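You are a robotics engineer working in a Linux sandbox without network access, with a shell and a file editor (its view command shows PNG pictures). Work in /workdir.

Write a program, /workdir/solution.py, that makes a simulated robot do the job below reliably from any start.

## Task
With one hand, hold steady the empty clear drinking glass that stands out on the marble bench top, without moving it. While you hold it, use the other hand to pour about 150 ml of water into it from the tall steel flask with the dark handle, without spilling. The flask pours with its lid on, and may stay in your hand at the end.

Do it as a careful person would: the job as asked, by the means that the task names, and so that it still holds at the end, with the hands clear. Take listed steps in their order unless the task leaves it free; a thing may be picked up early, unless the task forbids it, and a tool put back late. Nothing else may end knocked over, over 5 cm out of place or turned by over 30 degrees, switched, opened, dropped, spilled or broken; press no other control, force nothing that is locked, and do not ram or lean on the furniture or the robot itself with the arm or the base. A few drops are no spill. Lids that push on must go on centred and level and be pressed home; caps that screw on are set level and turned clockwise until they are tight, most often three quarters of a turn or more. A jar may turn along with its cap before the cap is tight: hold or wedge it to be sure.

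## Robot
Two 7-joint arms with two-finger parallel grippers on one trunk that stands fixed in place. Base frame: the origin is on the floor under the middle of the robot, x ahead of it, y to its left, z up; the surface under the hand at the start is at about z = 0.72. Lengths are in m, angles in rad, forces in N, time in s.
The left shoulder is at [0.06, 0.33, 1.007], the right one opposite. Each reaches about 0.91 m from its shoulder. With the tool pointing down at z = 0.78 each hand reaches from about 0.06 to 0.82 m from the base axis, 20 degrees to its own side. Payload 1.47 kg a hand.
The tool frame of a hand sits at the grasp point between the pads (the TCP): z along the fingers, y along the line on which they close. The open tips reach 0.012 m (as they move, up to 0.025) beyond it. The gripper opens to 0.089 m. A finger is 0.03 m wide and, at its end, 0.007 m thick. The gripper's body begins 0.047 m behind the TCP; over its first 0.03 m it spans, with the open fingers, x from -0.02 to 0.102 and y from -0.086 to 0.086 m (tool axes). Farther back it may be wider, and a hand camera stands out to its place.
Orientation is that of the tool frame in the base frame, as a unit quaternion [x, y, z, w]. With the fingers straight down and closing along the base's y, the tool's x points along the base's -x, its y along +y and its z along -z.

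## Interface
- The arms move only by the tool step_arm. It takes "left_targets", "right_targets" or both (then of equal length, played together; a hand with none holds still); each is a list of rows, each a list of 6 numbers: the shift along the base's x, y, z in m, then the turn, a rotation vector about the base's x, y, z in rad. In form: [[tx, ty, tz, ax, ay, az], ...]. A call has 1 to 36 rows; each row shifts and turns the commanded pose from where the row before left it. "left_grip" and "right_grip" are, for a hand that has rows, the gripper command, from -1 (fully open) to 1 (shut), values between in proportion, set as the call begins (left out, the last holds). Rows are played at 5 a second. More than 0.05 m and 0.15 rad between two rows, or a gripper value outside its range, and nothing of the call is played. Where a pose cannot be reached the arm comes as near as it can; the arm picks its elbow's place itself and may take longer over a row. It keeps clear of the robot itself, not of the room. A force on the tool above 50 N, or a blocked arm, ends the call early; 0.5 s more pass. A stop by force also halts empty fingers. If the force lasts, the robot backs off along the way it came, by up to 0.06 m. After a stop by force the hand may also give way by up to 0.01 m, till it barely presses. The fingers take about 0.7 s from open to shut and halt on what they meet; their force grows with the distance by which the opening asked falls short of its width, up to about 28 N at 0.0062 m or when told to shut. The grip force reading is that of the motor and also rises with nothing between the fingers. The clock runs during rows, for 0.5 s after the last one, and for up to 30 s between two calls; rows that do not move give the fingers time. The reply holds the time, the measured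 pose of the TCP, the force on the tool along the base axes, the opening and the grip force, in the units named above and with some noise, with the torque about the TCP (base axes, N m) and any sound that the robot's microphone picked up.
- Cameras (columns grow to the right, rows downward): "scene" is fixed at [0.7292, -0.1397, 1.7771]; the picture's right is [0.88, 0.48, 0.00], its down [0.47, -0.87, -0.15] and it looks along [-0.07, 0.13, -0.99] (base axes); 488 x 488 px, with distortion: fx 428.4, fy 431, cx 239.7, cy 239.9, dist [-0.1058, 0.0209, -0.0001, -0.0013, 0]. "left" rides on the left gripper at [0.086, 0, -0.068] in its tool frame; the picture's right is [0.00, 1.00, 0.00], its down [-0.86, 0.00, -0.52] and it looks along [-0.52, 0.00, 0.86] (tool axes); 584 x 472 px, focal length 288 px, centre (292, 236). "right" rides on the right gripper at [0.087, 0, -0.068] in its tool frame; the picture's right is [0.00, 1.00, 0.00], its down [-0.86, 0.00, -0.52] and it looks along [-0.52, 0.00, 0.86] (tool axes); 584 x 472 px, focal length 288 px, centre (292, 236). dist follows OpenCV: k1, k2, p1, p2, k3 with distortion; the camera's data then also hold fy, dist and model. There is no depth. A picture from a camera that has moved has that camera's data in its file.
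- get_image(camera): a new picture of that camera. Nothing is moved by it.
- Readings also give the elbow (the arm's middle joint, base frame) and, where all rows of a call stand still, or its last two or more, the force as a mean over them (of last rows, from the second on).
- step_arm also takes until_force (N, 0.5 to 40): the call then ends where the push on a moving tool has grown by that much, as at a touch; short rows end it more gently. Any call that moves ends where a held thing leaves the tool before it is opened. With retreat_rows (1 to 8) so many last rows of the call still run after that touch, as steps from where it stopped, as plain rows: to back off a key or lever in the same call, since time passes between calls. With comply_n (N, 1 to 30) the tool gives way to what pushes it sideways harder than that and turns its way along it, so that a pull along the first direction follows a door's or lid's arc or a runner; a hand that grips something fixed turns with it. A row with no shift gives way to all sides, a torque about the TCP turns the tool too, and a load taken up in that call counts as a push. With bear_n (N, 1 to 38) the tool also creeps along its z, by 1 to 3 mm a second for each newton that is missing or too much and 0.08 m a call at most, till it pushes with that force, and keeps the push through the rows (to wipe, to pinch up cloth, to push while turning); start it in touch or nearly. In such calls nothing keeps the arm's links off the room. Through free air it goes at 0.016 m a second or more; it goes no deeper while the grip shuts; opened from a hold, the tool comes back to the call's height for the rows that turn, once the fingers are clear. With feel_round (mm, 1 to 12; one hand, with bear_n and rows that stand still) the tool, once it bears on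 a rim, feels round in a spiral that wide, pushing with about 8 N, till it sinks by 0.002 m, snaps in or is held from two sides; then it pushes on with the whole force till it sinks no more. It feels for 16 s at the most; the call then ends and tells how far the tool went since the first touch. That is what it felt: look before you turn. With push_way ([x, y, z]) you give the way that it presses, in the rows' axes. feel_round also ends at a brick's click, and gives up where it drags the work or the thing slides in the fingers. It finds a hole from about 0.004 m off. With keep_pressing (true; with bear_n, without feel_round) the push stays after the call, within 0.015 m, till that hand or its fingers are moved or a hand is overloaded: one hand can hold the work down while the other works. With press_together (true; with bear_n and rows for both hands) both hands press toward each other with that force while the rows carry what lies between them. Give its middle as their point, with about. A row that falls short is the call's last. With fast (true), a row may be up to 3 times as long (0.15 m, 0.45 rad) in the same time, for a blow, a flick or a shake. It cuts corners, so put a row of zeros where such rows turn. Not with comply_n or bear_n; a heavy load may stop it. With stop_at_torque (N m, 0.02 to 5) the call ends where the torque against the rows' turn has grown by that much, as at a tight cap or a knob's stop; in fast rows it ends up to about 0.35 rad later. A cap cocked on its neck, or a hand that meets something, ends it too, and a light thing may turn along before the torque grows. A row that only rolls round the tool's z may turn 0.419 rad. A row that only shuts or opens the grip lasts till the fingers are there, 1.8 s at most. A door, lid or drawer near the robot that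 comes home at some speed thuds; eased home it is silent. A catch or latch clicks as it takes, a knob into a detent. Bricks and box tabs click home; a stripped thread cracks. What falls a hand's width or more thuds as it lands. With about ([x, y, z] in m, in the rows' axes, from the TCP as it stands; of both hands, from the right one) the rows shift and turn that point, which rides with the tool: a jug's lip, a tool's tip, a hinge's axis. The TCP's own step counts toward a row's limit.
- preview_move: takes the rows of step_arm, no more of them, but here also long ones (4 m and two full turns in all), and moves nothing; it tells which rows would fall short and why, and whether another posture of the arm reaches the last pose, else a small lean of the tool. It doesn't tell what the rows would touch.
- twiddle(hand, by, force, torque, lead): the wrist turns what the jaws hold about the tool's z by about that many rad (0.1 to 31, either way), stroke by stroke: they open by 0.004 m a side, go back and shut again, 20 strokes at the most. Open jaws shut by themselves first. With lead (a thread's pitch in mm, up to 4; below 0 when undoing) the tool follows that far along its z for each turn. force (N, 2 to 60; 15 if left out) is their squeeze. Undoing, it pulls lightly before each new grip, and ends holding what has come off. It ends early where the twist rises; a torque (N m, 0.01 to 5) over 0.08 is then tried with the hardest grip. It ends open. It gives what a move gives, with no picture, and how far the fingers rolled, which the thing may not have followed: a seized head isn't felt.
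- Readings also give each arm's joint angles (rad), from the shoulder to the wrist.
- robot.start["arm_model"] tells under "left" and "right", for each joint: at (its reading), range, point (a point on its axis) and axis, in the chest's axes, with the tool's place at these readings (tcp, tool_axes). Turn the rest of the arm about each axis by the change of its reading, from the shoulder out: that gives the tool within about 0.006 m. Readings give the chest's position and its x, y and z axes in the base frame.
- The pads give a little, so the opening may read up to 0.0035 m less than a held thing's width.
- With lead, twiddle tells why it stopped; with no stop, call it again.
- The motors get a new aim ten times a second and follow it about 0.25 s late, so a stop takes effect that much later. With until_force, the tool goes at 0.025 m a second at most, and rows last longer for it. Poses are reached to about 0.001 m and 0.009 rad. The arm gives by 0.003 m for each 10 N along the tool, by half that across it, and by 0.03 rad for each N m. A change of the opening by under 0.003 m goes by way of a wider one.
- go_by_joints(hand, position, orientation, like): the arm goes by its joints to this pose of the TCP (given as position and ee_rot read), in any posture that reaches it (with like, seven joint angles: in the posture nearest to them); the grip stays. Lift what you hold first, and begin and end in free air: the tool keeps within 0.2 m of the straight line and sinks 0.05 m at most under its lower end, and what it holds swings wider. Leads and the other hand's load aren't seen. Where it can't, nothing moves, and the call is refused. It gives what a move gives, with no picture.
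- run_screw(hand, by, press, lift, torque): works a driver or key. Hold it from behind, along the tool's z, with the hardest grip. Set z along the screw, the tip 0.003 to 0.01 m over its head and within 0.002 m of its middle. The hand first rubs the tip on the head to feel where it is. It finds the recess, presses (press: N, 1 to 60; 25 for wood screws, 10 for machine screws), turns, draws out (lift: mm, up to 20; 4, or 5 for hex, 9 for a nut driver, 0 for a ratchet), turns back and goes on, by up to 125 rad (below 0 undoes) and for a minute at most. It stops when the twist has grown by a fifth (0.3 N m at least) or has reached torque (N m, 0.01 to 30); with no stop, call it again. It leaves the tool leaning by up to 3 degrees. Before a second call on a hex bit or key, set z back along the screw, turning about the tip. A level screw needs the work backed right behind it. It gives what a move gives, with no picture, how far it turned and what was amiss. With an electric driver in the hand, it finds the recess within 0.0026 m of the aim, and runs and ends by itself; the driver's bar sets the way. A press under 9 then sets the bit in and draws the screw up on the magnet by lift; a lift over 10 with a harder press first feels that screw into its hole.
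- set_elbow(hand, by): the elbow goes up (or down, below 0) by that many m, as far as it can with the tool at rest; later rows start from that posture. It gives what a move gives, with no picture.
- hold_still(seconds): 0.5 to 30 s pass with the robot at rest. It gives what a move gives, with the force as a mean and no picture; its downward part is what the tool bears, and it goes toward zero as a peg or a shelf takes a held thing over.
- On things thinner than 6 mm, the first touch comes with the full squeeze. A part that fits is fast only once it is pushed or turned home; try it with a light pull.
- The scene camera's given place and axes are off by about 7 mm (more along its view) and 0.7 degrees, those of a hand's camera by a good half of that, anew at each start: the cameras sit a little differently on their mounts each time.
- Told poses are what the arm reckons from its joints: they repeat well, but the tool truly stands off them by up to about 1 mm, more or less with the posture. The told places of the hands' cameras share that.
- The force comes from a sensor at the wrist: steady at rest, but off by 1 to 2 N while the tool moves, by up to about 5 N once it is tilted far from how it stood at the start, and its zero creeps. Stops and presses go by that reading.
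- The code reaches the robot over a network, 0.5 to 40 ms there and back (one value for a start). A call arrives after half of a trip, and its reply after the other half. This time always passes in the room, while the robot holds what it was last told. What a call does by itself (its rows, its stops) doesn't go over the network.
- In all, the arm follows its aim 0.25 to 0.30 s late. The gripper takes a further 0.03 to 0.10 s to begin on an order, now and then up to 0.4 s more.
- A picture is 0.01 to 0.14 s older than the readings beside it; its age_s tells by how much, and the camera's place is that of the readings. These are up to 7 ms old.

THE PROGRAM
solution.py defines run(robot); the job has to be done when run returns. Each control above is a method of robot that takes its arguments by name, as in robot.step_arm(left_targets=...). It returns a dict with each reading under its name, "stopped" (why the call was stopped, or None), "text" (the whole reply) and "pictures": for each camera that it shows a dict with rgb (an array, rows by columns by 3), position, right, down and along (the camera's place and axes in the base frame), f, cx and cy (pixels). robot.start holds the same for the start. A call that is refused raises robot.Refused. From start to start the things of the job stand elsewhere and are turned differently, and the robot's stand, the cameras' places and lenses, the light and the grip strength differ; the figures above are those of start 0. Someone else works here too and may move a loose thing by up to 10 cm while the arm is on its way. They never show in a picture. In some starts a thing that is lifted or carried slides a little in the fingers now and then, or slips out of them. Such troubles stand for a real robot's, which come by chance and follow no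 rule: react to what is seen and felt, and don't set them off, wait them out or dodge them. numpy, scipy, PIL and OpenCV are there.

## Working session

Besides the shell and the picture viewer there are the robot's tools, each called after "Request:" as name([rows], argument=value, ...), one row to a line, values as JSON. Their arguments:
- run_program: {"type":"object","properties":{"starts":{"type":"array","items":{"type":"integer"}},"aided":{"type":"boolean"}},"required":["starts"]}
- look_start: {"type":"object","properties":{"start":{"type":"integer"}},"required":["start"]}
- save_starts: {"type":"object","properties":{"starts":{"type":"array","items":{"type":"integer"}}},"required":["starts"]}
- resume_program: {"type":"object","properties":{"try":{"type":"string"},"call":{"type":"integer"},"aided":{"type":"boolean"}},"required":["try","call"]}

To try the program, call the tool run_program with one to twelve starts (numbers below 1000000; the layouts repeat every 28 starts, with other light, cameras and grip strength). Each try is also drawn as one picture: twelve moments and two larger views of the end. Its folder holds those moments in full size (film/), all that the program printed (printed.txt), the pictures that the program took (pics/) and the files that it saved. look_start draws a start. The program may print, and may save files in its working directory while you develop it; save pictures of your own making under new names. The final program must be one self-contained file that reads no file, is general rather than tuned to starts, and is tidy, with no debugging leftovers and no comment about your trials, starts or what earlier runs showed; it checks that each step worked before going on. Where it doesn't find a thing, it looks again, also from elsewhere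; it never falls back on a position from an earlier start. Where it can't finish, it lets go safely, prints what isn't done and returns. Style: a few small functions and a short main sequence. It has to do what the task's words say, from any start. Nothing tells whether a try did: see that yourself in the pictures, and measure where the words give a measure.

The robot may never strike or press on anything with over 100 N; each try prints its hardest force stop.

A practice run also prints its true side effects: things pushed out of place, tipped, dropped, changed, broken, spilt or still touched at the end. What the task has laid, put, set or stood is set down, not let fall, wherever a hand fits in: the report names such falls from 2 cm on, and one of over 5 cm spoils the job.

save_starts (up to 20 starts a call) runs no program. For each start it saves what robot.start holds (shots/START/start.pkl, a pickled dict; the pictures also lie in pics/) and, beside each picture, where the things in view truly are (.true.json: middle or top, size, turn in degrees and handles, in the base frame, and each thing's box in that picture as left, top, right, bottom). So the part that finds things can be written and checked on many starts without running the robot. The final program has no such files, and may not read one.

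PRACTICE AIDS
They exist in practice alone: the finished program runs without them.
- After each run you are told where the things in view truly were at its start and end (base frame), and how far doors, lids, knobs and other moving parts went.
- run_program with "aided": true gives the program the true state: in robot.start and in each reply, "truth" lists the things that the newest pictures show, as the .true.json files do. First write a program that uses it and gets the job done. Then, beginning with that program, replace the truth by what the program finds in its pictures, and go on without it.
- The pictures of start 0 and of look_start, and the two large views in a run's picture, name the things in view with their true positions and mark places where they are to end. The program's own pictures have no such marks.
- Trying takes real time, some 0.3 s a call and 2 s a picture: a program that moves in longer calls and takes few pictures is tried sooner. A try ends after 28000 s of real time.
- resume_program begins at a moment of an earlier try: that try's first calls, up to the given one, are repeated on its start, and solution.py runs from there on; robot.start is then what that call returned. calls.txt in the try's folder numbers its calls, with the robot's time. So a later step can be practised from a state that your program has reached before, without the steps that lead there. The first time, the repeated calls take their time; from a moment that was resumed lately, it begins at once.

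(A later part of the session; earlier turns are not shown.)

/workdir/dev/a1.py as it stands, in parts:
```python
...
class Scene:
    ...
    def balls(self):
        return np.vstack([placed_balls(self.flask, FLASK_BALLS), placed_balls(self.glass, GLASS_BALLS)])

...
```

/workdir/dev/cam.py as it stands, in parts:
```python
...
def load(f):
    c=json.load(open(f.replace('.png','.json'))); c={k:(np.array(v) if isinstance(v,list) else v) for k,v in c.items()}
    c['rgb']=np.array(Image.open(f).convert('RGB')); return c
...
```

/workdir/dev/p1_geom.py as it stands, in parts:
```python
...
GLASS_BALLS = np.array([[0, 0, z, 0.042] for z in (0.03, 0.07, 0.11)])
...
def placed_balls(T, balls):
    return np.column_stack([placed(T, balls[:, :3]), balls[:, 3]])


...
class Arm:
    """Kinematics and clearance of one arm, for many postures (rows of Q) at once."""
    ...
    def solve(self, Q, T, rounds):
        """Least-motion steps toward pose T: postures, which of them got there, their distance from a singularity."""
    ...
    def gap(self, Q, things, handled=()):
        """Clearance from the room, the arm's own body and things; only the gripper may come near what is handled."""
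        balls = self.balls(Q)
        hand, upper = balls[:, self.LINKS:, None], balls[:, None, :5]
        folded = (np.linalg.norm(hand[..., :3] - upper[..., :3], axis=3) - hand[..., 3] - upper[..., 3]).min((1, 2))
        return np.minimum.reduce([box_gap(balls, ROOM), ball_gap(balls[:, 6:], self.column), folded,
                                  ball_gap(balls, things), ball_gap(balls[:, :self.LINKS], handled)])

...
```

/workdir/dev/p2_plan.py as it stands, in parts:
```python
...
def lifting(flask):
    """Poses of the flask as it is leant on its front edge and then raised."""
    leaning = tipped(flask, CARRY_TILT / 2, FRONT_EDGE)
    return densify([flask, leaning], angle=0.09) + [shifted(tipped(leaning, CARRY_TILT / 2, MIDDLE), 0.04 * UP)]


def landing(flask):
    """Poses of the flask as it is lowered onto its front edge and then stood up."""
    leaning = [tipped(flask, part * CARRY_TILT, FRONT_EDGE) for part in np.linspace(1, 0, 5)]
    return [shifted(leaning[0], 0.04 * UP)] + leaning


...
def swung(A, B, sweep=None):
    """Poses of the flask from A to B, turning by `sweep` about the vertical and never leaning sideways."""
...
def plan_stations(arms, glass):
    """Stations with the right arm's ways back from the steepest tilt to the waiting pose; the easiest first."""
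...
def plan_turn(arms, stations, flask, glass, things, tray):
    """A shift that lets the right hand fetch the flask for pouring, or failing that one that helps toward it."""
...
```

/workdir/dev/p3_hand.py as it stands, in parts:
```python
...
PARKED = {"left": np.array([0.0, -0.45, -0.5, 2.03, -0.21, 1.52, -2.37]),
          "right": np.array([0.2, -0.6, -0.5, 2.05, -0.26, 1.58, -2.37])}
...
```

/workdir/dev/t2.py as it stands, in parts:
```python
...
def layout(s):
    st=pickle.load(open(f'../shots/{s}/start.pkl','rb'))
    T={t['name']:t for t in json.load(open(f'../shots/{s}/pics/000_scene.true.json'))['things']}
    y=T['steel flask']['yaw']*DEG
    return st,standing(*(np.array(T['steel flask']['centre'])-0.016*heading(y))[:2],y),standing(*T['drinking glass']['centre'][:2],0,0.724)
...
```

Request:
run_program(starts=[3,4,5,6,8,9,12,19,21,27], aided=true)

```text
start 3: the program ran to its end; ended at 28 s after 21 calls; force stops 0; side effects: none; picture: runs/011_start3/film.png
truly, at the start (base frame, m): drinking glass middle [0.686, 0.015, 0.79], turned -90.0 degrees; steel flask middle [0.689, -0.267, 0.866], turned -64.0 degrees; flask lid middle [0.682, -0.253, 1.012], turned -64.0 degrees
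truly, at the end (base frame, m): drinking glass middle [0.686, 0.015, 0.79], turned -90.0 degrees; steel flask middle [0.689, -0.267, 0.866], turned -64.0 degrees; flask lid middle [0.682, -0.253, 1.012], turned -64.0 degrees; mains adapter middle [0.823, -0.584, 0.734], turned -82.0 degrees; adapter lead middle [0.868, -0.655, 0.723]
start (0.682,-0.253,0.720,y-64,t0) (0.686,0.015,0.724,y-0,t0)
fetch 0.76 (0.682,-0.253,0.720,y-64,t0) 105 [-1.832  1.695  1.215  2.509 -0.731 -0.283 -1.188]
TROUBLE the right arm found no clear way clock: 28.4
left_position: [0.3479, 0.5497, 1.0997]
left_ee_rot: [-0.571, 0.821, 0.0, -0.004]
left_wrist_force: [0.1, 0.0, 0.0]
left_moment: [0.01, 0.04, 0.01]
left_width: 0.0888
left_grip_force: 0.0
left_joint angles: [0.012, -0.447, -0.506, 2.026, -0.211, 1.524, -2.367]
left_elbow: [-0.0252, 0.3568, 1.2912]
right_position: [0.5878, -0.4092, 0.9179]
right_ee_rot: [0.688, 0.158, 0.689, -0.16]
right_wrist_force: [-0.2, 0.7, 0.9]
right_moment: [-0.07, 0.1, -0.09]
right_width: 0.0888
right_grip_force: 0.0
right_joint angles: [-1.878, 1.827, 1.459, 2.552, 0.36, -0.262, -2.178]
right_elbow: [0.024, -0.615, 0.9271]
chest position: [0.0001, 0.0001, 1.0071]
chest axes: [[1.0, 0.0, 0.0], [0.0, 1.0, 0.0], [0.0, 0.0, 1.0]]

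start 4: the program ran to its end; ended at 157 s after 112 calls; force stops 0; side effects: none; picture: runs/011_start4/film.png
truly, at the start (base frame, m): drinking glass middle [0.511, 0.081, 0.79], turned -90.0 degrees; steel flask middle [0.663, -0.286, 0.866], turned -177.0 degrees; flask lid middle [0.679, -0.285, 1.012], turned -177.0 degrees
truly, at the end (base frame, m): drinking glass middle [0.511, 0.081, 0.79], turned -90.0 degrees; steel flask middle [0.652, -0.366, 0.866], turned -166.0 degrees; flask lid middle [0.667, -0.362, 1.012], turned -166.0 degrees; white tray middle [0.522, 0.088, 0.729], turned -90.0 degrees
081], 0) inhand [-3.  0.  2.] dtilt -1.1
  [100] tilt 78 F [ -0.14   0.12 -12.79] M [ 0.48 -0.15  0.  ] w 0.01 25.6
  [100] left pour: flask ([0.428, -0.063, 0.933], -121.0, 77) glass ([0.511, 0.081], 0) inhand [-3. -0.  1.] dtilt -0.8
  [104] tilt 81 F [ -0.2    0.2  -12.73] M [ 0.52 -0.16 -0.02] w 0.01 25.8
  [104] left pour: flask ([0.429, -0.059, 0.941], -122.0, 80) glass ([0.511, 0.081], 0) inhand [-3. -0.  2.] dtilt -1.0
  [106] left flow: flask ([0.43, -0.058, 0.945], -122.0, 81) glass ([0.511, 0.081], 0) inhand [-3. -0.  2.] dtilt -1.5
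  [109] tilt 82.5 F [ -0.21   0.11 -12.59] M [ 0.52 -0.17  0.01] w 0.01 26.2
  [109] left pour: flask ([0.43, -0.058, 0.945], -122.0, 81) glass ([0.511, 0.081], 0) inhand [-3. -0.  2.] dtilt -1.5
  [113] tilt 84 F [ -0.28   0.09 -12.38] M [ 0.49 -0.19 -0.01] w 0.01 25.7
  [113] left pour: flask ([0.431, -0.056, 0.949], -122.0, 83) glass ([0.511, 0.081], 0) inhand [-3. -0.  2.] dtilt -1.1
  [114] left flow: flask ([0.431, -0.055, 0.951], -124.0, 84) glass ([0.511, 0.081], 0) inhand [-3. -1.  2.] dtilt -1.0
  [117] tilt 85 F [ -0.14   0.17 -11.68] M [ 0.45 -0.21 -0.02] w 0.01 25.9
  [117] left pour: flask ([0.431, -0.055, 0.952], -124.0, 84) glass ([0.511, 0.081], 0) inhand [-2. -1.  2.] dtilt -1.0
  [122] tilt 86 F [ -0.2    0.16 -11.18] M [ 0.43 -0.18 -0.01] w 0.01 25.6
  [122] left pour: flask ([0.432, -0.055, 0.954], -123.0, 85) glass ([0.511, 0.081], 0) inhand [-3.  0.  1.] dtilt -1.2
  [122] right held: flask ([0.432, -0.055, 0.954], -123.0, 85) glass ([0.511, 0.081], 0) inhand [-3.  0.  1.] dtilt -1.2
  [128] back F [  0.     0.17 -11.29] M [-0.27  0.21 -0.01] w 0.01 25.4
  [128] left full: flask ([0.371, -0.162, 0.908], -121.0, 41) glass ([0.511, 0.081], 0) inhand [-2.  0.  0.] dtilt -0.7
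  [132] left after: flask ([0.371, -0.162, 0.908], -121.0, 41) glass ([0.511, 0.081], 0) inhand [-2.  0.  0.] dtilt -0.7
  [144] over target F [  0.     0.29 -11.2 ] M [-0.14  0.71  0.  ] w 0.01 26.5
  [144] right held: flask ([0.702, -0.349, 0.919], -165.0, 20) glass ([0.511, 0.081], 0) inhand [-2. -0. -0.] dtilt -0.3
  !! step_arm stopped in row 13 (right hand): the force on the tool changed by as much as was asked; the []
  [149] touch True -0.0003 F [-0.35  0.2  -8.98] M [-0.14  0.61 -0.01] w 0.01 25.7
  [153] stood F [-0.35 -0.55 -4.09] M [-0.14  0.63 -0.07] w 0.01 25.7
  [157] right flask: flask ([0.652, -0.366, 0.866], -166.0, 0) glass ([0.511, 0.081], 0) 
put (0.664,-0.361,0.720,y-165,t0) (0.667,-0.362,0.720,y-166,t0)

start 5: the program ran to its end; ended at 159 s after 115 calls; force stops 0; side effects: none; picture: runs/011_start5/film.png
truly, at the start (base frame, m): drinking glass middle [0.547, 0.081, 0.79], turned -90.0 degrees; steel flask middle [0.567, -0.136, 0.866], turned -6.0 degrees; flask lid middle [0.552, -0.134, 1.012], turned -6.0 degrees; white tray middle [0.558, 0.088, 0.729], turned -90.0 degrees
truly, at the end (base frame, m): drinking glass middle [0.547, 0.081, 0.79], turned -90.0 degrees; steel flask middle [0.745, -0.209, 0.866], turned -60.0 degrees; flask lid middle [0.737, -0.195, 1.012], turned -60.0 degrees; mains adapter middle [0.823, -0.584, 0.734], turned -82.0 degrees
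0) inhand [-2. -1.  2.] dtilt -1.0
  [106] tilt 78 F [  0.15   0.36 -12.36] M [ 0.38  0.33 -0.1 ] w 0.0099 28.3
  [106] left pour: flask ([0.59, -0.079, 0.933], -78.0, 76) glass ([0.547, 0.081], 0) inhand [-2. -1.  2.] dtilt -1.8
  [110] tilt 81 F [  0.05   0.36 -12.37] M [ 0.41  0.31 -0.09] w 0.0099 27.8
  [110] left pour: flask ([0.589, -0.077, 0.941], -78.0, 79) glass ([0.547, 0.081], 0) inhand [-2. -1.  1.] dtilt -1.6
  [112] left flow: flask ([0.588, -0.075, 0.945], -79.0, 81) glass ([0.547, 0.081], 0) inhand [-3. -1.  1.] dtilt -1.2
  [115] tilt 82.5 F [  0.07   0.29 -12.46] M [ 0.44  0.33 -0.08] w 0.0099 28.1
  [115] left pour: flask ([0.588, -0.075, 0.945], -79.0, 81) glass ([0.547, 0.081], 0) inhand [-2. -1.  1.] dtilt -1.2
  [119] tilt 84 F [  0.2    0.28 -12.05] M [ 0.42  0.3  -0.05] w 0.0099 27.8
  [119] left pour: flask ([0.588, -0.074, 0.949], -80.0, 83) glass ([0.547, 0.081], 0) inhand [-3. -1.  2.] dtilt -0.9
  [120] left flow: flask ([0.588, -0.072, 0.952], -79.0, 83) glass ([0.547, 0.081], 0) inhand [-2. -1.  1.] dtilt -1.6
  [123] tilt 85 F [  0.11   0.31 -11.71] M [ 0.42  0.27 -0.09] w 0.0099 27.6
  [123] left pour: flask ([0.588, -0.072, 0.952], -79.0, 83) glass ([0.547, 0.081], 0) inhand [-2. -1.  2.] dtilt -1.6
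  [128] tilt 86 F [  0.1    0.36 -11.15] M [ 0.39  0.26 -0.11] w 0.0099 27.8
  [128] left pour: flask ([0.587, -0.071, 0.955], -81.0, 85) glass ([0.547, 0.081], 0) inhand [-2. -1.  1.] dtilt -0.8
  [128] right held: flask ([0.587, -0.071, 0.955], -81.0, 85) glass ([0.547, 0.081], 0) inhand [-2. -1.  1.] dtilt -0.8
  [134] back F [  0.12   0.47 -10.97] M [-0.4   0.06 -0.11] w 0.0099 27.7
  [134] left full: flask ([0.619, -0.191, 0.909], -75.0, 40) glass ([0.547, 0.081], 0) inhand [-2. -1.  1.] dtilt -1.3
  [138] left after: flask ([0.619, -0.191, 0.909], -75.0, 40) glass ([0.547, 0.081], 0) inhand [-2. -1.  1.] dtilt -1.3
  [147] over target F [ -0.17   0.28 -11.  ] M [-0.73 -0.28 -0.08] w 0.0099 27.9
  [147] right held: flask ([0.719, -0.166, 0.919], -60.0, 19) glass ([0.547, 0.081], 0) inhand [-3. -1.  1.] dtilt -1.1
  !! step_arm stopped in row 13 (right hand): the force on the tool changed by as much as was asked; the []
  [151] touch True -0.0005 F [ 0.44 -0.39 -8.08] M [-0.72 -0.33 -0.13] w 0.0099 27.9
  [155] stood F [ 0.05  0.5  -5.38] M [-0.67 -0.25 -0.12] w 0.0099 28.3
  [159] right flask: flask ([0.745, -0.209, 0.866], -60.0, 0) glass ([0.547, 0.081], 0) 
put (0.740,-0.200,0.720,y-60,t0) (0.737,-0.195,0.720,y-60,t0)

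start 6: the program ran to its end; ended at 167 s after 115 calls; force stops 0; side effects: none; picture: runs/011_start6/film.png
truly, at the start (base frame, m): drinking glass middle [0.643, 0.081, 0.79], turned -90.0 degrees; steel flask middle [0.628, -0.168, 0.866], turned 114.0 degrees; flask lid middle [0.634, -0.182, 1.012], turned 114.0 degrees
truly, at the end (base frame, m): drinking glass middle [0.643, 0.081, 0.79], turned -90.0 degrees; steel flask middle [0.41, -0.198, 0.866], turned 165.0 degrees; flask lid middle [0.425, -0.202, 1.012], turned 165.0 degrees; white tray middle [0.654, 0.088, 0.729], turned -90.0 degrees
truly, parts that move: right dressing table drawer slides from 0 (shut) to 280 (open) mm: 0 at the start, 0 to 0 on the way, 0 at the end
ass ([0.643, 0.081], 0) inhand [-2.  1. -4.] dtilt -1.0
  [111] tilt 78 F [ 3.92  0.72 -8.8 ] M [ 0.73  0.5  -0.26] w 0.0101 28.4
  [111] left pour: flask ([0.599, -0.086, 0.932], -106.0, 77) glass ([0.643, 0.081], 0) inhand [-3.  1. -4.] dtilt -1.1
  [116] tilt 81 F [ 3.85  0.94 -8.85] M [ 0.74  0.48 -0.28] w 0.0101 28.5
  [116] left pour: flask ([0.6, -0.083, 0.941], -108.0, 80) glass ([0.643, 0.081], 0) inhand [-2.  1. -4.] dtilt -0.8
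  [117] left flow: flask ([0.601, -0.081, 0.945], -107.0, 81) glass ([0.643, 0.081], 0) inhand [-2.  1. -4.] dtilt -1.2
  [120] tilt 82.5 F [ 3.88  0.66 -8.58] M [ 0.75  0.51 -0.27] w 0.0101 28.1
  [120] left pour: flask ([0.6, -0.081, 0.945], -107.0, 81) glass ([0.643, 0.081], 0) inhand [-2.  1. -4.] dtilt -1.3
  [124] tilt 84 F [ 4.    0.91 -8.21] M [ 0.73  0.52 -0.31] w 0.0101 28.2
  [124] left pour: flask ([0.601, -0.079, 0.949], -107.0, 83) glass ([0.643, 0.081], 0) inhand [-2.  1. -4.] dtilt -0.9
  [126] left flow: flask ([0.601, -0.078, 0.952], -108.0, 83) glass ([0.643, 0.081], 0) inhand [-2.  1. -4.] dtilt -1.7
  [129] tilt 85 F [ 4.    0.8  -7.91] M [ 0.72  0.49 -0.3 ] w 0.0101 27.4
  [129] left pour: flask ([0.601, -0.078, 0.952], -108.0, 83) glass ([0.643, 0.081], 0) inhand [-2.  1. -4.] dtilt -1.7
  [133] tilt 86 F [ 3.95  0.97 -7.51] M [ 0.69  0.52 -0.3 ] w 0.0101 27.6
  [133] left pour: flask ([0.601, -0.077, 0.955], -108.0, 85) glass ([0.643, 0.081], 0) inhand [-2.  1. -4.] dtilt -0.8
  [133] right held: flask ([0.601, -0.077, 0.955], -108.0, 85) glass ([0.643, 0.081], 0) inhand [-2.  1. -4.] dtilt -0.8
  [140] back F [ 4.09  1.02 -7.15] M [-0.12  0.74 -0.35] w 0.0101 27.9
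  [140] left full: flask ([0.569, -0.194, 0.906], -106.0, 40) glass ([0.643, 0.081], 0) inhand [-2.  0. -4.] dtilt -1.3
  [144] left after: flask ([0.57, -0.193, 0.906], -106.0, 40) glass ([0.643, 0.081], 0) inhand [-2.  1. -4.] dtilt -0.5
  [154] over target F [ 0.61  1.53 -6.65] M [ 0.92  0.5  -0.07] w 0.0101 27.9
  [154] right held: flask ([0.46, -0.21, 0.916], 165.0, 20) glass ([0.643, 0.081], 0) inhand [-3.  1. -4.] dtilt -0.3
  !! step_arm stopped in row 12 (right hand): the force on the tool changed by as much as was asked; the []
  [158] touch True 0.0037 F [ 0.97  1.6  -6.3 ] M [ 0.88  0.45 -0.1 ] w 0.0101 28.0
  [162] stood F [-0.36  1.29  3.62] M [ 0.91  0.29 -0.1 ] w 0.0101 27.7
  [167] right flask: flask ([0.41, -0.198, 0.866], 165.0, 0) glass ([0.643, 0.081], 0) 
put (0.423,-0.199,0.720,y166,t0) (0.425,-0.202,0.720,y165,t0)

start 8: the program ran to its end; ended at 163 s after 114 calls; force stops 0; side effects: none; picture: runs/011_start8/film.png
truly, at the start (base frame, m): drinking glass middle [0.736, -0.069, 0.79], turned -90.0 degrees; steel flask middle [0.67, -0.297, 0.866], turned 128.0 degrees; flask lid middle [0.68, -0.309, 1.012], turned 128.0 degrees
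truly, at the end (base frame, m): drinking glass middle [0.736, -0.069, 0.79], turned -91.0 degrees; steel flask middle [0.57, -0.358, 0.866], turned 165.0 degrees; flask lid middle [0.585, -0.362, 1.012], turned 165.0 degrees; white tray middle [0.747, -0.062, 0.729], turned -90.0 degrees
truly, parts that move: right dressing table drawer slides from 0 (shut) to 280 (open) mm: 0 at the start, 0 to 0 on the way, 0 at the end
.  0.] dtilt -1.0
  [106] tilt 78 F [ -0.52   0.47 -12.03] M [ 0.59  0.04 -0.03] w 0.0099 27.8
  [106] left pour: flask ([0.692, -0.23, 0.934], -105.0, 77) glass ([0.736, -0.069], 0) inhand [-1.  0.  1.] dtilt -0.8
  [111] tilt 81 F [ -0.55   0.47 -11.92] M [ 0.63  0.06 -0.06] w 0.0099 28.0
  [111] left pour: flask ([0.693, -0.227, 0.942], -105.0, 80) glass ([0.736, -0.069], 0) inhand [-1.  0.  1.] dtilt -0.8
  [113] left flow: flask ([0.693, -0.227, 0.946], -105.0, 81) glass ([0.736, -0.069], 0) inhand [-2.  1.  1.] dtilt -1.5
  [116] tilt 82.5 F [ -0.64   0.54 -11.91] M [ 0.63  0.02 -0.06] w 0.0099 28.0
  [116] left pour: flask ([0.694, -0.226, 0.946], -105.0, 81) glass ([0.736, -0.069], 0) inhand [-2.  1.  1.] dtilt -1.5
  [120] tilt 84 F [ -0.61   0.51 -11.46] M [ 0.62  0.05 -0.06] w 0.0099 28.1
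  [120] left pour: flask ([0.694, -0.225, 0.951], -107.0, 83) glass ([0.736, -0.069], 0) inhand [-1.  1.  1.] dtilt -0.9
  [122] left flow: flask ([0.695, -0.223, 0.953], -106.0, 84) glass ([0.736, -0.069], 0) inhand [-1.  0.  1.] dtilt -0.8
  [125] tilt 85 F [ -0.62   0.52 -11.06] M [ 0.58  0.01 -0.05] w 0.0099 28.0
  [125] left pour: flask ([0.695, -0.223, 0.953], -107.0, 84) glass ([0.736, -0.069], 0) inhand [-2.  0.  1.] dtilt -1.0
  [129] tilt 86 F [ -0.65   0.58 -10.38] M [ 0.57  0.05 -0.07] w 0.0099 27.5
  [129] left pour: flask ([0.695, -0.223, 0.956], -107.0, 85) glass ([0.736, -0.069], 0) inhand [-1.  1.  0.] dtilt -0.9
  [129] right held: flask ([0.695, -0.223, 0.956], -107.0, 85) glass ([0.736, -0.069], 0) inhand [-1.  1.  0.] dtilt -0.9
  [136] back F [ -0.6    0.73 -10.33] M [-0.23  0.26 -0.11] w 0.0099 27.3
  [136] left full: flask ([0.662, -0.342, 0.911], -105.0, 41) glass ([0.736, -0.069], 0) inhand [-1.  0.  1.] dtilt -0.5
  [139] left after: flask ([0.662, -0.342, 0.911], -105.0, 41) glass ([0.736, -0.069], 0) inhand [-1.  0.  1.] dtilt -0.6
  [150] over target F [  0.08   0.26 -10.94] M [0.37 0.65 0.05] w 0.0099 28.3
  [150] right held: flask ([0.622, -0.369, 0.922], 166.0, 19) glass ([0.736, -0.069], 0) inhand [-2.  0.  1.] dtilt -0.8
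  !! step_arm stopped in row 14 (right hand): the force on the tool changed by as much as was asked; the []
  [154] touch True -0.0012 F [-0.35  0.45 -8.55] M [0.34 0.57 0.06] w 0.0099 27.8
  [158] stood F [-0.03  0.   -0.17] M [ 0.42  0.17 -0.01] w 0.0099 27.9
  [163] right flask: flask ([0.57, -0.358, 0.866], 165.0, 0) glass ([0.736, -0.069], 0) 
put (0.583,-0.358,0.720,y166,t0) (0.585,-0.362,0.720,y165,t0)

start 9: the program ran to its end; ended at 170 s after 115 calls; force stops 0; side effects: none; picture: runs/011_start9/film.png
truly, at the start (base frame, m): drinking glass middle [0.608, 0.031, 0.79], turned -90.0 degrees; steel flask middle [0.785, -0.258, 0.866], turned 55.0 degrees; flask lid middle [0.776, -0.271, 1.012], turned 55.0 degrees
truly, at the end (base frame, m): drinking glass middle [0.608, 0.032, 0.79], turned -90.0 degrees; steel flask middle [0.657, -0.292, 0.866], turned -121.0 degrees; flask lid middle [0.665, -0.279, 1.012], turned -121.0 degrees; white tray middle [0.619, 0.038, 0.729], turned -90.0 degrees
truly, parts that move: right dressing table drawer slides from 0 (shut) to 280 (open) mm: 0 at the start, 0 to 0 on the way, 0 at the end
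 -106.0, 69) glass ([0.608, 0.032], 0) inhand [-2.  2.  1.] dtilt -0.9
  [114] tilt 78 F [ 0.55  2.54 -9.73] M [ 0.58  0.42 -0.42] w 0.01 27.9
  [114] left pour: flask ([0.567, -0.13, 0.934], -107.0, 77) glass ([0.608, 0.032], 0) inhand [-2.  2.  1.] dtilt -0.8
  [119] tilt 81 F [ 0.61  2.49 -9.83] M [ 0.64  0.39 -0.38] w 0.01 27.7
  [119] left pour: flask ([0.567, -0.127, 0.942], -106.0, 80) glass ([0.608, 0.032], 0) inhand [-2.  1.  1.] dtilt -0.9
  [120] left flow: flask ([0.568, -0.125, 0.946], -107.0, 81) glass ([0.608, 0.032], 0) inhand [-2.  2.  1.] dtilt -1.3
  [123] tilt 82.5 F [ 0.7   2.57 -9.93] M [ 0.64  0.36 -0.41] w 0.01 28.1
  [123] left pour: flask ([0.568, -0.125, 0.946], -107.0, 81) glass ([0.608, 0.032], 0) inhand [-2.  2.  1.] dtilt -1.3
  [128] tilt 84 F [ 0.59  2.57 -9.5 ] M [ 0.63  0.37 -0.39] w 0.01 28.0
  [128] left pour: flask ([0.568, -0.124, 0.95], -109.0, 83) glass ([0.608, 0.032], 0) inhand [-2.  2.  1.] dtilt -1.0
  [129] left flow: flask ([0.569, -0.122, 0.952], -109.0, 84) glass ([0.608, 0.032], 0) inhand [-3.  2.  1.] dtilt -0.8
  [132] tilt 85 F [ 0.68  2.58 -8.7 ] M [ 0.61  0.39 -0.41] w 0.01 27.9
  [132] left pour: flask ([0.569, -0.122, 0.953], -109.0, 84) glass ([0.608, 0.032], 0) inhand [-2.  2.  1.] dtilt -0.8
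  [137] tilt 86 F [ 0.59  2.66 -8.23] M [ 0.59  0.39 -0.42] w 0.01 27.8
  [137] left pour: flask ([0.569, -0.12, 0.956], -110.0, 85) glass ([0.608, 0.032], 0) inhand [-2.  2.  2.] dtilt -1.0
  [137] right held: flask ([0.569, -0.12, 0.956], -110.0, 85) glass ([0.608, 0.032], 0) inhand [-2.  2.  2.] dtilt -1.0
  [144] back F [ 0.51  2.63 -8.11] M [-0.2   0.64 -0.4 ] w 0.01 28.1
  [144] left full: flask ([0.536, -0.24, 0.91], -105.0, 40) glass ([0.608, 0.032], 0) inhand [-1.  1.  1.] dtilt -1.3
  [148] left after: flask ([0.536, -0.24, 0.91], -105.0, 40) glass ([0.608, 0.032], 0) inhand [-1.  1.  1.] dtilt -1.3
  [157] over target F [ 0.3   2.63 -8.44] M [-0.39  0.8  -0.38] w 0.01 27.3
  [157] right held: flask ([0.681, -0.248, 0.919], -120.0, 20) glass ([0.608, 0.032], 0) inhand [-1.  2. -0.] dtilt -0.4
  !! step_arm stopped in row 13 (right hand): the force on the tool changed by as much as was asked; the []
  [161] touch True -0.0007 F [-0.02  2.44 -6.41] M [-0.37  0.74 -0.37] w 0.01 27.7
  [165] stood F [ 0.86  2.13 -1.53] M [-0.26  0.72 -0.45] w 0.01 27.7
  [170] right flask: flask ([0.657, -0.292, 0.866], -121.0, 0) glass ([0.608, 0.032], 0) 
put (0.660,-0.280,0.720,y-120,t0) (0.665,-0.279,0.720,y-121,t0)

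start 12: the program ran to its end; ended at 174 s after 116 calls; force stops 0; side effects: none; picture: runs/011_start12/film.png
truly, at the start (base frame, m): drinking glass middle [0.719, 0.081, 0.79], turned -90.0 degrees; steel flask middle [0.833, -0.154, 0.866], turned 55.0 degrees
truly, at the end (base frame, m): drinking glass middle [0.719, 0.081, 0.79], turned -90.0 degrees; steel flask middle [0.587, -0.29, 0.866], turned -60.0 degrees; flask lid middle [0.58, -0.277, 1.012], turned -60.0 degrees; mains adapter middle [0.823, -0.584, 0.734], turned -82.0 degrees; menu sheet middle [0.554, -0.823, 0.72], its own corners [[0.429, -0.85, 0.72], [0.538, -0.95, 0.72], [0.68, -0.795, 0.72], [0.571, -0.695, 0.721]], 100% lying open
 0.081], 0) inhand [-2.  1.  0.] dtilt -1.2
  [117] tilt 78 F [ -1.5    0.35 -13.74] M [ 0.45  0.27 -0.22] w 0.01 28.7
  [117] left pour: flask ([0.802, -0.063, 0.933], -61.0, 77) glass ([0.719, 0.081], 0) inhand [-3.  1.  1.] dtilt -0.9
  [122] tilt 81 F [ -1.48   0.36 -13.94] M [ 0.49  0.27 -0.21] w 0.01 27.8
  [122] left pour: flask ([0.801, -0.06, 0.941], -63.0, 80) glass ([0.719, 0.081], 0) inhand [-3.  1.  1.] dtilt -0.9
  [123] left flow: flask ([0.8, -0.059, 0.946], -63.0, 81) glass ([0.719, 0.081], 0) inhand [-2.  1.  0.] dtilt -1.7
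  [126] tilt 82.5 F [ -1.61   0.39 -13.53] M [ 0.48  0.31 -0.24] w 0.01 27.7
  [126] left pour: flask ([0.8, -0.059, 0.946], -63.0, 81) glass ([0.719, 0.081], 0) inhand [-3.  1.  1.] dtilt -1.7
  [131] tilt 84 F [ -1.45   0.23 -13.54] M [ 0.49  0.26 -0.18] w 0.01 27.8
  [131] left pour: flask ([0.799, -0.057, 0.95], -64.0, 83) glass ([0.719, 0.081], 0) inhand [-2.  1.  0.] dtilt -0.8
  [133] left flow: flask ([0.8, -0.057, 0.952], -65.0, 84) glass ([0.719, 0.081], 0) inhand [-2.  1.  0.] dtilt -1.2
  [136] tilt 85 F [ -1.45   0.42 -12.65] M [ 0.44  0.26 -0.21] w 0.01 27.4
  [136] left pour: flask ([0.799, -0.057, 0.952], -66.0, 84) glass ([0.719, 0.081], 0) inhand [-3.  0.  1.] dtilt -1.2
  [140] tilt 86 F [ -1.53   0.37 -12.25] M [ 0.44  0.25 -0.22] w 0.01 28.1
  [140] left pour: flask ([0.798, -0.056, 0.955], -65.0, 85) glass ([0.719, 0.081], 0) inhand [-2.  1.  0.] dtilt -0.9
  [140] right held: flask ([0.798, -0.056, 0.955], -65.0, 85) glass ([0.719, 0.081], 0) inhand [-2.  1.  0.] dtilt -0.9
  [147] back F [ -1.45   0.54 -12.24] M [-0.27 -0.17 -0.22] w 0.01 28.0
  [147] left full: flask ([0.859, -0.162, 0.908], -61.0, 40) glass ([0.719, 0.081], 0) inhand [-2.  0.  1.] dtilt -1.4
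  [150] left after: flask ([0.859, -0.162, 0.908], -61.0, 40) glass ([0.719, 0.081], 0) inhand [-2.  0.  0.] dtilt -1.2
  [162] over target F [ -1.45   0.39 -12.15] M [-0.6  -0.35 -0.23] w 0.01 27.5
  [162] right held: flask ([0.561, -0.245, 0.92], -60.0, 20) glass ([0.719, 0.081], 0) inhand [-1.  1. -0.] dtilt -0.2
  !! step_arm stopped in row 13 (right hand): the force on the tool changed by as much as was asked; the ['stops so far: 1']
  [166] touch True -0.0002 F [ -1.09   0.03 -10.12] M [-0.53 -0.4  -0.23] w 0.01 27.7
  [170] stood F [-1.21  0.05 -8.18] M [-0.74 -0.44 -0.23] w 0.01 27.8
  [174] right flask: flask ([0.587, -0.29, 0.866], -60.0, 0) glass ([0.719, 0.081], 0) 
put (0.580,-0.280,0.720,y-60,t0) (0.580,-0.277,0.720,y-60,t0)

start 19: the program ran to its end; ended at 8 s after 4 calls; force stops 0; side effects: none; picture: runs/011_start19/film.png
truly, at the start (base frame, m): drinking glass middle [0.773, 0.031, 0.79], turned -90.0 degrees; steel flask middle [0.611, -0.27, 0.866], turned -87.0 degrees; flask lid middle [0.61, -0.254, 1.012], turned -87.0 degrees
truly, at the end (base frame, m): drinking glass middle [0.773, 0.031, 0.79], turned -90.0 degrees; steel flask middle [0.611, -0.27, 0.866], turned -87.0 degrees; flask lid middle [0.61, -0.254, 1.012], turned -87.0 degrees
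start (0.610,-0.254,0.720,y-87,t0) (0.773,0.031,0.724,y-0,t0)
fetch 0.45 (0.610,-0.254,0.720,y-87,t0) 90 [-1.494  1.439  0.984  2.978 -0.587 -1.458 -1.348]
TROUBLE go_by_joints was refused: it found no way there; nothing moved clock: 8.4
left_position: [0.3477, 0.5493, 1.0996]
left_ee_rot: [-0.571, 0.821, 0.0, -0.003]
left_wrist_force: [0.2, -0.2, 0.0]
left_moment: [0.03, 0.02, 0.0]
left_width: 0.0887
left_grip_force: 0.1
left_joint angles: [0.016, -0.454, -0.508, 2.032, -0.215, 1.52, -2.363]
left_elbow: [-0.0271, 0.3571, 1.2899]
right_position: [0.4917, -0.3093, 0.8036]
right_ee_rot: [0.727, 0.433, 0.531, 0.048]
right_wrist_force: [0.1, -0.7, -0.1]
right_moment: [0.09, -0.03, -0.06]
right_width: 0.0887
right_grip_force: 0.1
right_joint angles: [-1.094, 0.874, 0.649, 2.791, -0.639, -1.021, -1.33]
right_elbow: [0.203, -0.5391, 1.1629]
chest position: [-0.0, -0.0001, 1.0069]
chest axes: [[1.0, -0.0001, 0.0], [0.0001, 1.0, 0.0], [0.0, 0.0, 1.0]]

start 21: the program ran to its end; ended at 114 s after 87 calls; force stops 0; side effects: none; picture: runs/011_start21/film.png
truly, at the start (base frame, m): drinking glass middle [0.736, -0.117, 0.79], turned -90.0 degrees; steel flask middle [0.66, -0.349, 0.866], turned -74.0 degrees; flask lid middle [0.656, -0.334, 1.012], turned -74.0 degrees
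truly, at the end (base frame, m): drinking glass middle [0.736, -0.117, 0.79], turned -90.0 degrees; steel flask middle [0.663, -0.372, 0.866], turned -90.0 degrees; flask lid middle [0.663, -0.357, 1.012], turned -90.0 degrees
], 0) inhand [-2.  2. -6.] dtilt -0.8
  [59] tilt 78 F [ -0.81  -0.43 -12.76] M [0.57 0.14 0.05] w 0.0099 27.7
  [59] left pour: flask ([0.738, -0.29, 0.933], -92.0, 76) glass ([0.736, -0.117], 0) inhand [-1.  2. -7.] dtilt -1.7
  [64] tilt 81 F [ -0.82  -0.46 -12.71] M [0.59 0.14 0.1 ] w 0.0099 28.3
  [64] left pour: flask ([0.738, -0.287, 0.941], -92.0, 80) glass ([0.736, -0.117], 0) inhand [-2.  2. -7.] dtilt -0.8
  [66] left flow: flask ([0.738, -0.286, 0.944], -92.0, 81) glass ([0.736, -0.117], 0) inhand [-2.  2. -7.] dtilt -1.4
  [69] tilt 82.5 F [ -1.01  -0.48 -12.72] M [0.61 0.09 0.07] w 0.0099 28.0
  [69] left pour: flask ([0.738, -0.286, 0.944], -92.0, 81) glass ([0.736, -0.117], 0) inhand [-3.  2. -7.] dtilt -1.4
  [74] tilt 84 F [ -0.93  -0.33 -12.14] M [0.58 0.13 0.07] w 0.0099 27.8
  [74] left pour: flask ([0.738, -0.284, 0.948], -93.0, 83) glass ([0.736, -0.117], 0) inhand [-3.  3. -7.] dtilt -0.9
  [75] left flow: flask ([0.737, -0.286, 0.952], -92.0, 84) glass ([0.736, -0.117], 0) inhand [ -2.   2. -11.] dtilt -0.8
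  [78] tilt 85 F [ -0.89  -0.22 -11.6 ] M [0.6  0.1  0.04] w 0.0099 27.7
  [78] left pour: flask ([0.737, -0.286, 0.951], -92.0, 84) glass ([0.736, -0.117], 0) inhand [ -3.   2. -10.] dtilt -1.0
  [82] tilt 86 F [ -0.86  -0.45 -11.12] M [0.58 0.14 0.08] w 0.0099 28.1
  [82] left pour: flask ([0.738, -0.285, 0.954], -95.0, 84) glass ([0.736, -0.117], 0) inhand [ -2.   3. -10.] dtilt -1.6
  [82] right held: flask ([0.738, -0.285, 0.954], -95.0, 84) glass ([0.736, -0.117], 0) inhand [ -2.   3. -10.] dtilt -1.6
  [89] back F [ -1.01  -0.5  -11.28] M [-0.18  0.12  0.11] w 0.0099 28.0
  [89] left full: flask ([0.738, -0.413, 0.891], -91.0, 41) glass ([0.736, -0.117], 0) inhand [ -2.   3. -22.] dtilt -0.6
  [93] left after: flask ([0.738, -0.413, 0.891], -91.0, 40) glass ([0.736, -0.117], 0) inhand [ -2.   2. -22.] dtilt -1.5
  [102] over target F [ -0.97  -0.34 -11.05] M [-0.66  0.15  0.05] w 0.0099 27.8
  [102] right held: flask ([0.661, -0.329, 0.898], -90.0, 19) glass ([0.736, -0.117], 0) inhand [ -1.   2. -22.] dtilt -1.2
  !! step_arm stopped in row 8 (right hand): the force on the tool changed by as much as was asked; the  []
  [105] touch True 0.0199 F [-0.98 -1.07 -7.87] M [-0.64  0.1   0.04] w 0.0099 27.2
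  [110] stood F [-0.1  -1.84  1.26] M [-0.57  0.13  0.01] w 0.0099 28.0
  [114] right flask: flask ([0.663, -0.372, 0.866], -90.0, 0) glass ([0.736, -0.117], 0) 
put (0.660,-0.360,0.720,y-90,t0) (0.663,-0.357,0.720,y-90,t0)

start 27: the program ran to its end; ended at 177 s after 116 calls; force stops 0; side effects: none; picture: runs/011_start27/film.png
truly, at the start (base frame, m): drinking glass middle [0.776, 0.031, 0.79], turned -90.0 degrees; steel flask middle [0.721, -0.23, 0.866], turned 114.0 degrees; flask lid middle [0.727, -0.244, 1.012], turned 114.0 degrees
truly, at the end (base frame, m): drinking glass middle [0.776, 0.03, 0.79], turned -90.0 degrees; steel flask middle [0.569, -0.356, 0.866], turned 166.0 degrees; flask lid middle [0.584, -0.36, 1.012], turned 166.0 degrees; white tray middle [0.787, 0.038, 0.729], turned -90.0 degrees
truly, parts that move: right dressing table drawer slides from 0 (shut) to 280 (open) mm: 0 at the start, 0 to 0 on the way, 0 at the end
ss ([0.776, 0.03], 0) inhand [-2.  1. -8.] dtilt -0.7
  [116] tilt 78 F [  0.26   0.18 -12.81] M [ 0.58  0.11 -0.04] w 0.0099 27.9
  [116] left pour: flask ([0.777, -0.145, 0.931], -92.0, 77) glass ([0.776, 0.03], 0) inhand [-2.  0. -9.] dtilt -0.6
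  [120] tilt 81 F [ -0.11  -0.02 -12.78] M [0.62 0.09 0.01] w 0.0099 27.7
  [120] left pour: flask ([0.777, -0.143, 0.94], -92.0, 80) glass ([0.776, 0.03], 0) inhand [-3.  1. -8.] dtilt -0.9
  [122] left flow: flask ([0.777, -0.14, 0.944], -90.0, 81) glass ([0.776, 0.03], 0) inhand [-3.  1. -8.] dtilt -1.1
  [125] tilt 82.5 F [ -0.19   0.17 -12.14] M [ 0.62  0.19 -0.04] w 0.0099 27.7
  [125] left pour: flask ([0.777, -0.141, 0.944], -90.0, 81) glass ([0.776, 0.03], 0) inhand [-3.  1. -8.] dtilt -1.3
  [129] tilt 84 F [  0.09   0.26 -11.76] M [ 0.6   0.17 -0.02] w 0.0099 28.1
  [129] left pour: flask ([0.777, -0.139, 0.949], -93.0, 83) glass ([0.776, 0.03], 0) inhand [-3.  1. -8.] dtilt -0.9
  [131] left flow: flask ([0.777, -0.138, 0.951], -92.0, 84) glass ([0.776, 0.03], 0) inhand [-3.  1. -8.] dtilt -0.8
  [134] tilt 85 F [ -0.37   0.04 -11.15] M [0.57 0.17 0.  ] w 0.0099 27.9
  [134] left pour: flask ([0.777, -0.138, 0.951], -92.0, 84) glass ([0.776, 0.03], 0) inhand [-3.  1. -9.] dtilt -0.7
  [139] tilt 86 F [ -0.19   0.6  -10.71] M [ 0.54  0.14 -0.08] w 0.0099 27.7
  [139] left pour: flask ([0.777, -0.137, 0.954], -94.0, 85) glass ([0.776, 0.03], 0) inhand [-3.  1. -8.] dtilt -1.1
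  [139] right held: flask ([0.777, -0.137, 0.954], -94.0, 85) glass ([0.776, 0.03], 0) inhand [-3.  1. -8.] dtilt -1.1
  [146] back F [ -0.07   0.39 -10.97] M [-0.25  0.1  -0.05] w 0.0099 27.9
  [146] left full: flask ([0.777, -0.262, 0.9], -91.0, 41) glass ([0.776, 0.03], 0) inhand [ -1.   1. -14.] dtilt -0.5
  [150] left after: flask ([0.776, -0.262, 0.9], -91.0, 41) glass ([0.776, 0.03], 0) inhand [ -0.   0. -14.] dtilt -0.5
  [164] over target F [  0.05  -0.19 -10.46] M [ 0.36  0.6  -0.01] w 0.0099 27.9
  [164] right held: flask ([0.616, -0.366, 0.907], 165.0, 20) glass ([0.776, 0.03], 0) inhand [ -1.   1. -15.] dtilt -0.3
  !! step_arm stopped in row 10 (right hand): the force on the tool changed by as much as was asked; the []
  [167] touch True 0.0130 F [-0.49  0.39 -8.3 ] M [0.34 0.54 0.06] w 0.0099 27.5
  [171] stood F [-1.66 -0.45 -1.38] M [ 0.35  0.57 -0.01] w 0.0099 27.4
  [176] right flask: flask ([0.569, -0.356, 0.866], 166.0, 0) glass ([0.776, 0.03], 0) 
put (0.584,-0.356,0.720,y166,t0) (0.584,-0.360,0.720,y166,t0)
```

```bash
cd /workdir; grep -h "MOVED\|^turn\|^fetch\|^station\|TROUBLE\|STOP" runs/011_*/printed.txt | cut -c1-150; cat runs/011_start3/calls.txt | cut -c1-250; cat runs/011_start19/calls.txt | cut -c1-250; grep -h "lifted\|shut\|glass held F" runs/011_*/printed.txt | cut -c1-120 | awk '{print $2,$3,$(NF-1),$NF}' | tr '\n' ';'
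```

```text
turn left 0.39 (0.824,-0.167,0.720,y55,t0) (0.500,-0.280,0.720,y-15,t0) -70
STOP stopped in row 13 (left hand): the arm was blocked; the commanded pose is now the measured one
fetch 0.69 (0.494,-0.289,0.720,y-12,t0) 120 [-1.632  1.595  1.401  1.678  0.001  1.313 -1.743]
station 0.9 120 15
fetch 0.45 (0.610,-0.254,0.720,y-87,t0) 90 [-1.494  1.439  0.984  2.978 -0.587 -1.458 -1.348]
TROUBLE go_by_joints was refused: it found no way there; nothing moved clock: 8.4
fetch 0.48 (0.656,-0.334,0.720,y-74,t0) 90 [ 1.027 -1.736 -1.882  2.695 -0.297 -0.324 -1.627]
station 0.9 90 -15
turn right 0.75 (0.727,-0.244,0.720,y114,t0) (0.580,-0.360,0.720,y165,t0) 51
fetch 0.75 (0.584,-0.355,0.720,y166,t0) 90 [ 1.283  1.702 -1.531  1.08   0.143  2.008  1.678]
station 0.81 90 -15
fetch 0.76 (0.682,-0.253,0.720,y-64,t0) 105 [-1.832  1.695  1.215  2.509 -0.731 -0.283 -1.188]
TROUBLE the right arm found no clear way clock: 28.4
turn right 0.76 (0.679,-0.285,0.720,y-177,t0) (0.660,-0.360,0.720,y-165,t0) 12
fetch 0.76 (0.664,-0.361,0.720,y-165,t0) 60 [ 1.296  0.776 -0.692  1.894 -0.905  1.518  2.403]
station 0.76 60 -45
turn right 0.58 (0.552,-0.134,0.720,y-6,t0) (0.660,-0.120,0.720,y-45,t0) -39
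fetch 0.57 (0.657,-0.116,0.720,y-45,t0) 105 [-0.411  0.879  0.051  1.995 -1.186 -1.431  0.233]
station 0.84 105 -15
turn right 0.58 (0.634,-0.182,0.720,y114,t0) (0.420,-0.200,0.720,y165,t0) 51
fetch 0.70 (0.423,-0.199,0.720,y166,t0) 75 [ 1.324  1.344 -0.724  0.787 -0.258  2.507  2.221]
station 0.7 75 -15
turn right 0.61 (0.680,-0.309,0.720,y128,t0) (0.580,-0.360,0.720,y165,t0) 37
fetch 0.74 (0.583,-0.358,0.720,y166,t0) 75 [ 1.294  1.702 -1.529  1.104  0.143  1.995  1.677]
station 0.9 75 -15
turn right 0.73 (0.776,-0.271,0.720,y55,t0) (0.500,-0.280,0.720,y165,t0) 110
fetch 0.74 (0.503,-0.277,0.720,y166,t0) 75 [-1.895 -1.248  2.393  1.043 -0.36   2.252  2.173]
station 0.81 75 -15
1 3.6 s go_by_joints
2 7.2 s go_by_joints
3 9.0 s go_by_joints
4 10.8 s go_by_joints
5 12.4 s go_by_joints
6 15.3 s go_by_joints
7 16.2 s go_by_joints
8 17.1 s go_by_joints
9 18.0 s go_by_joints
10 18.9 s go_by_joints
11 19.7 s go_by_joints
12 20.6 s go_by_joints
13 21.5 s go_by_joints
14 22.3 s go_by_joints
15 23.2 s go_by_joints
16 24.1 s go_by_joints
17 24.9 s go_by_joints
18 25.8 s go_by_joints
19 26.7 s go_by_joints
20 27.5 s go_by_joints
21 28.4 s go_by_joints
1 3.6 s go_by_joints
2 6.6 s go_by_joints
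3 8.4 s go_by_joints
shut F 0.01 28.1;lifted F 0.01 27.8;shut F 0.01 28.3;lifted F 0.01 27.4;glass held 0.0676 16.9;shut F 0.0099 27.8;lifted F 0.0099 28.5;glass held 0.0677 15.0;shut F 0.0099 27.8;lifted F 0.0099 27.6;shut F 0.0099 27.5;lifted F 0.0099 28.0;glass held 0.0677 17.1;shut F 0.01 26.2;lifted F 0.01 25.9;shut F 0.01 26.1;lifted F 0.0111 25.5;glass held 0.0684 15.6;shut F 0.0099 27.6;lifted F 0.0099 28.0;shut F 0.0099 27.7;lifted F 0.0099 28.4;glass held 0.0675 15.0;shut F 0.0101 28.1;lifted F 0.0101 27.9;shut F 0.0101 27.9;lifted F 0.0101 28.0;glass held 0.0675 16.6;shut F 0.0099 27.9;lifted F 0.0099 28.4;shut F 0.0099 28.0;lifted F 0.0099 27.9;glass held 0.0676 16.4;shut F 0.01 28.5;lifted F 0.01 27.7;shut F 0.01 27.8;lifted F 0.01 27.9;glass held 0.0676 21.8;
```

```bash
cd /workdir; head -22 runs/011_start12/printed.txt | cut -c1-240; cd dev; cat > t5.py <<'EOF'
from t2 import *
import pickle
L=pickle.load(open('../runs/011_start12/log.pkl','rb'))
st,F,G=layout(12); A=Arm(st,'left')
for e in L[:9]: print(e['tag'],e['readings']['left_joint angles'],e['readings']['left_elbow'],e['readings']['left_position'])
arms={h:Arm(st,h) for h in('left','right')}
gb=placed_balls(G,GLASS_BALLS); pb={h:arms[h].balls(PARKED[h][None])[0] for h in arms}
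things={'left':np.vstack([gb,pb['right']]),'right':np.vstack([gb,pb['left']])}
p=plan_turn(arms,plan_stations(arms,G),F,G,things,G[:2,3]); print(p.posture,p.ease)
q=np.array(L[6]['readings']['left_joint angles'])[None]
for f in swung(lifting(F)[-1],landing(p.target)[0],p.sweep):
    q,ok,ag=A.solve(q,f@p.grasp,3); print(q,ok,ag,A.gap(q,gb))
EOF
python t5.py
```

```text
start (0.824,-0.167,0.720,y55,t0) (0.719,0.081,0.724,y-0,t0)
turn left 0.39 (0.824,-0.167,0.720,y55,t0) (0.500,-0.280,0.720,y-15,t0) -70
  [16] scene flask standoff: flask ([0.833, -0.154, 0.866], 55.0, 0) glass ([0.719, 0.081], 0) 
  [16] left flask: flask ([0.833, -0.154, 0.866], 55.0, 0) glass ([0.719, 0.081], 0) 
  [19] left flask: flask ([0.833, -0.154, 0.866], 55.0, 0) glass ([0.719, 0.081], 0) 
  [21] left flask: flask ([0.833, -0.154, 0.866], 55.0, 0) glass ([0.719, 0.081], 0) 
  [23] left flask: flask ([0.833, -0.154, 0.866], 55.0, 0) glass ([0.719, 0.081], 0) 
  [26] shut F [-3.71  1.35 -1.28] M [ 0.26 -0.54  0.3 ] w 0.01 28.1
  [26] left held: flask ([0.833, -0.155, 0.866], 55.0, 0) glass ([0.719, 0.081], 0) inhand [-3. -2.  1.] dtilt -0.8
  !! step_arm stopped in row 13 (left hand): the arm was blocked; the commanded pose is now the measured ['stops so far: 1']
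STOP stopped in row 13 (left hand): the arm was blocked; the commanded pose is now the measured one
  [30] lifted F [-3.25 -0.87 -4.78] M [ 0.25 -0.38  0.37] w 0.01 27.8
  [30] left held: flask ([0.816, -0.173, 0.88], 55.0, 21) glass ([0.719, 0.081], 0) inhand [-2. -2.  1.] dtilt -0.4
  [38] over target F [ -0.76   2.2  -13.48] M [-0.18 -0.73  0.16] w 0.01 28.3
  [38] left held: flask ([0.458, -0.274, 0.92], -15.0, 19) glass ([0.719, 0.081], 0) inhand [-2. -5.  1.] dtilt -0.4
  !! step_arm stopped in row 13 (left hand): the force on the tool changed by as much as was asked; the  ['stops so far: 1']
  [42] touch True -0.0022 F [ 0.12  2.51 -9.12] M [-0.06 -0.66  0.14] w 0.01 28.1
  [46] stood F [-1.55  2.33 -1.72] M [ 0.19 -0.11  0.23] w 0.01 27.8
  [51] left flask: flask ([0.509, -0.292, 0.866], -12.0, 0) glass ([0.719, 0.081], 0) 
put (0.500,-0.280,0.720,y-15,t0) (0.494,-0.289,0.720,y-12,t0)
fetch 0.69 (0.494,-0.289,0.720,y-12,t0) 120 [-1.632  1.595  1.401  1.678  0.001  1.313 -1.743]
  [66] scene flask standoff: flask ([0.509, -0.292, 0.866], -12.0, 0) glass ([0.719, 0.081], 0) 
flask standoff [-0.166, 0.874, 0.806, 1.735, -0.016, -0.532, -0.6] [0.3111, 0.3339, 1.1669] [0.7551, 0.0016, 0.9909]
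flask [-0.166, 0.874, 0.806, 1.735, -0.016, -0.532, -0.6] [0.3111, 0.3339, 1.1669] [0.7551, 0.0016, 0.9909]
flask [0.031, 1.065, 0.71, 1.346, 0.005, -0.393, -0.637] [0.334, 0.287, 1.114] [0.8109, -0.0367, 0.9727]
flask [0.161, 1.21, 0.658, 1.04, 0.014, -0.274, -0.648] [0.3399, 0.2519, 1.0719] [0.8418, -0.0589, 0.9619]
flask [0.314, 1.407, 0.611, 0.604, 0.016, -0.084, -0.644] [0.332, 0.21, 1.0132] [0.8655, -0.0755, 0.9549]
held [0.314, 1.405, 0.607, 0.606, 0.012, -0.086, -0.649] [0.332, 0.21, 1.0132] [0.8659, -0.0748, 0.9551]
held [0.588, 1.222, -0.087, 0.761, 0.192, -0.117, -0.487] [0.3068, 0.171, 1.058] [0.8312, -0.1262, 0.9933]
held [-0.103, 1.4, 1.538, 1.489, -0.518, 0.45, -1.292] [0.353, 0.308, 1.055] [0.5115, -0.2705, 1.032]
flask [-0.154, 1.522, 1.569, 1.077, -0.29, 0.934, -1.358] [0.3572, 0.3229, 1.0209] [0.6355, -0.1577, 0.9863]
[-0.15  0.86  0.78  1.73 -0.04 -0.53 -0.56] 0.5366301711652715
[[ 0.58  1.18 -0.05  0.76  0.19 -0.13 -0.49]] [ True] [0.04] [0.12]
[[ 0.37  1.05  0.41  1.06 -0.01 -0.23 -0.71]] [ True] [0.06] [0.11]
[[ 0.17  1.04  0.72  1.23 -0.22 -0.23 -0.78]] [ True] [0.07] [0.09]
[[ 0.01  1.09  0.96  1.34 -0.39 -0.18 -0.85]] [ True] [0.08] [0.06]
[[-0.09  1.18  1.17  1.42 -0.51 -0.08 -0.94]] [ True] [0.08] [0.04]
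[[-0.15  1.27  1.32  1.48 -0.57  0.05 -1.04]] [ True] [0.09] [0.04]
[[-0.17  1.36  1.44  1.51 -0.6   0.18 -1.14]] [ True] [0.09] [0.03]
[[-0.16  1.43  1.52  1.52 -0.59  0.31 -1.23]] [ True] [0.1] [0.04]
[[-0.12  1.48  1.59  1.5  -0.57  0.44 -1.31]] [ True] [0.1] [0.04]
```

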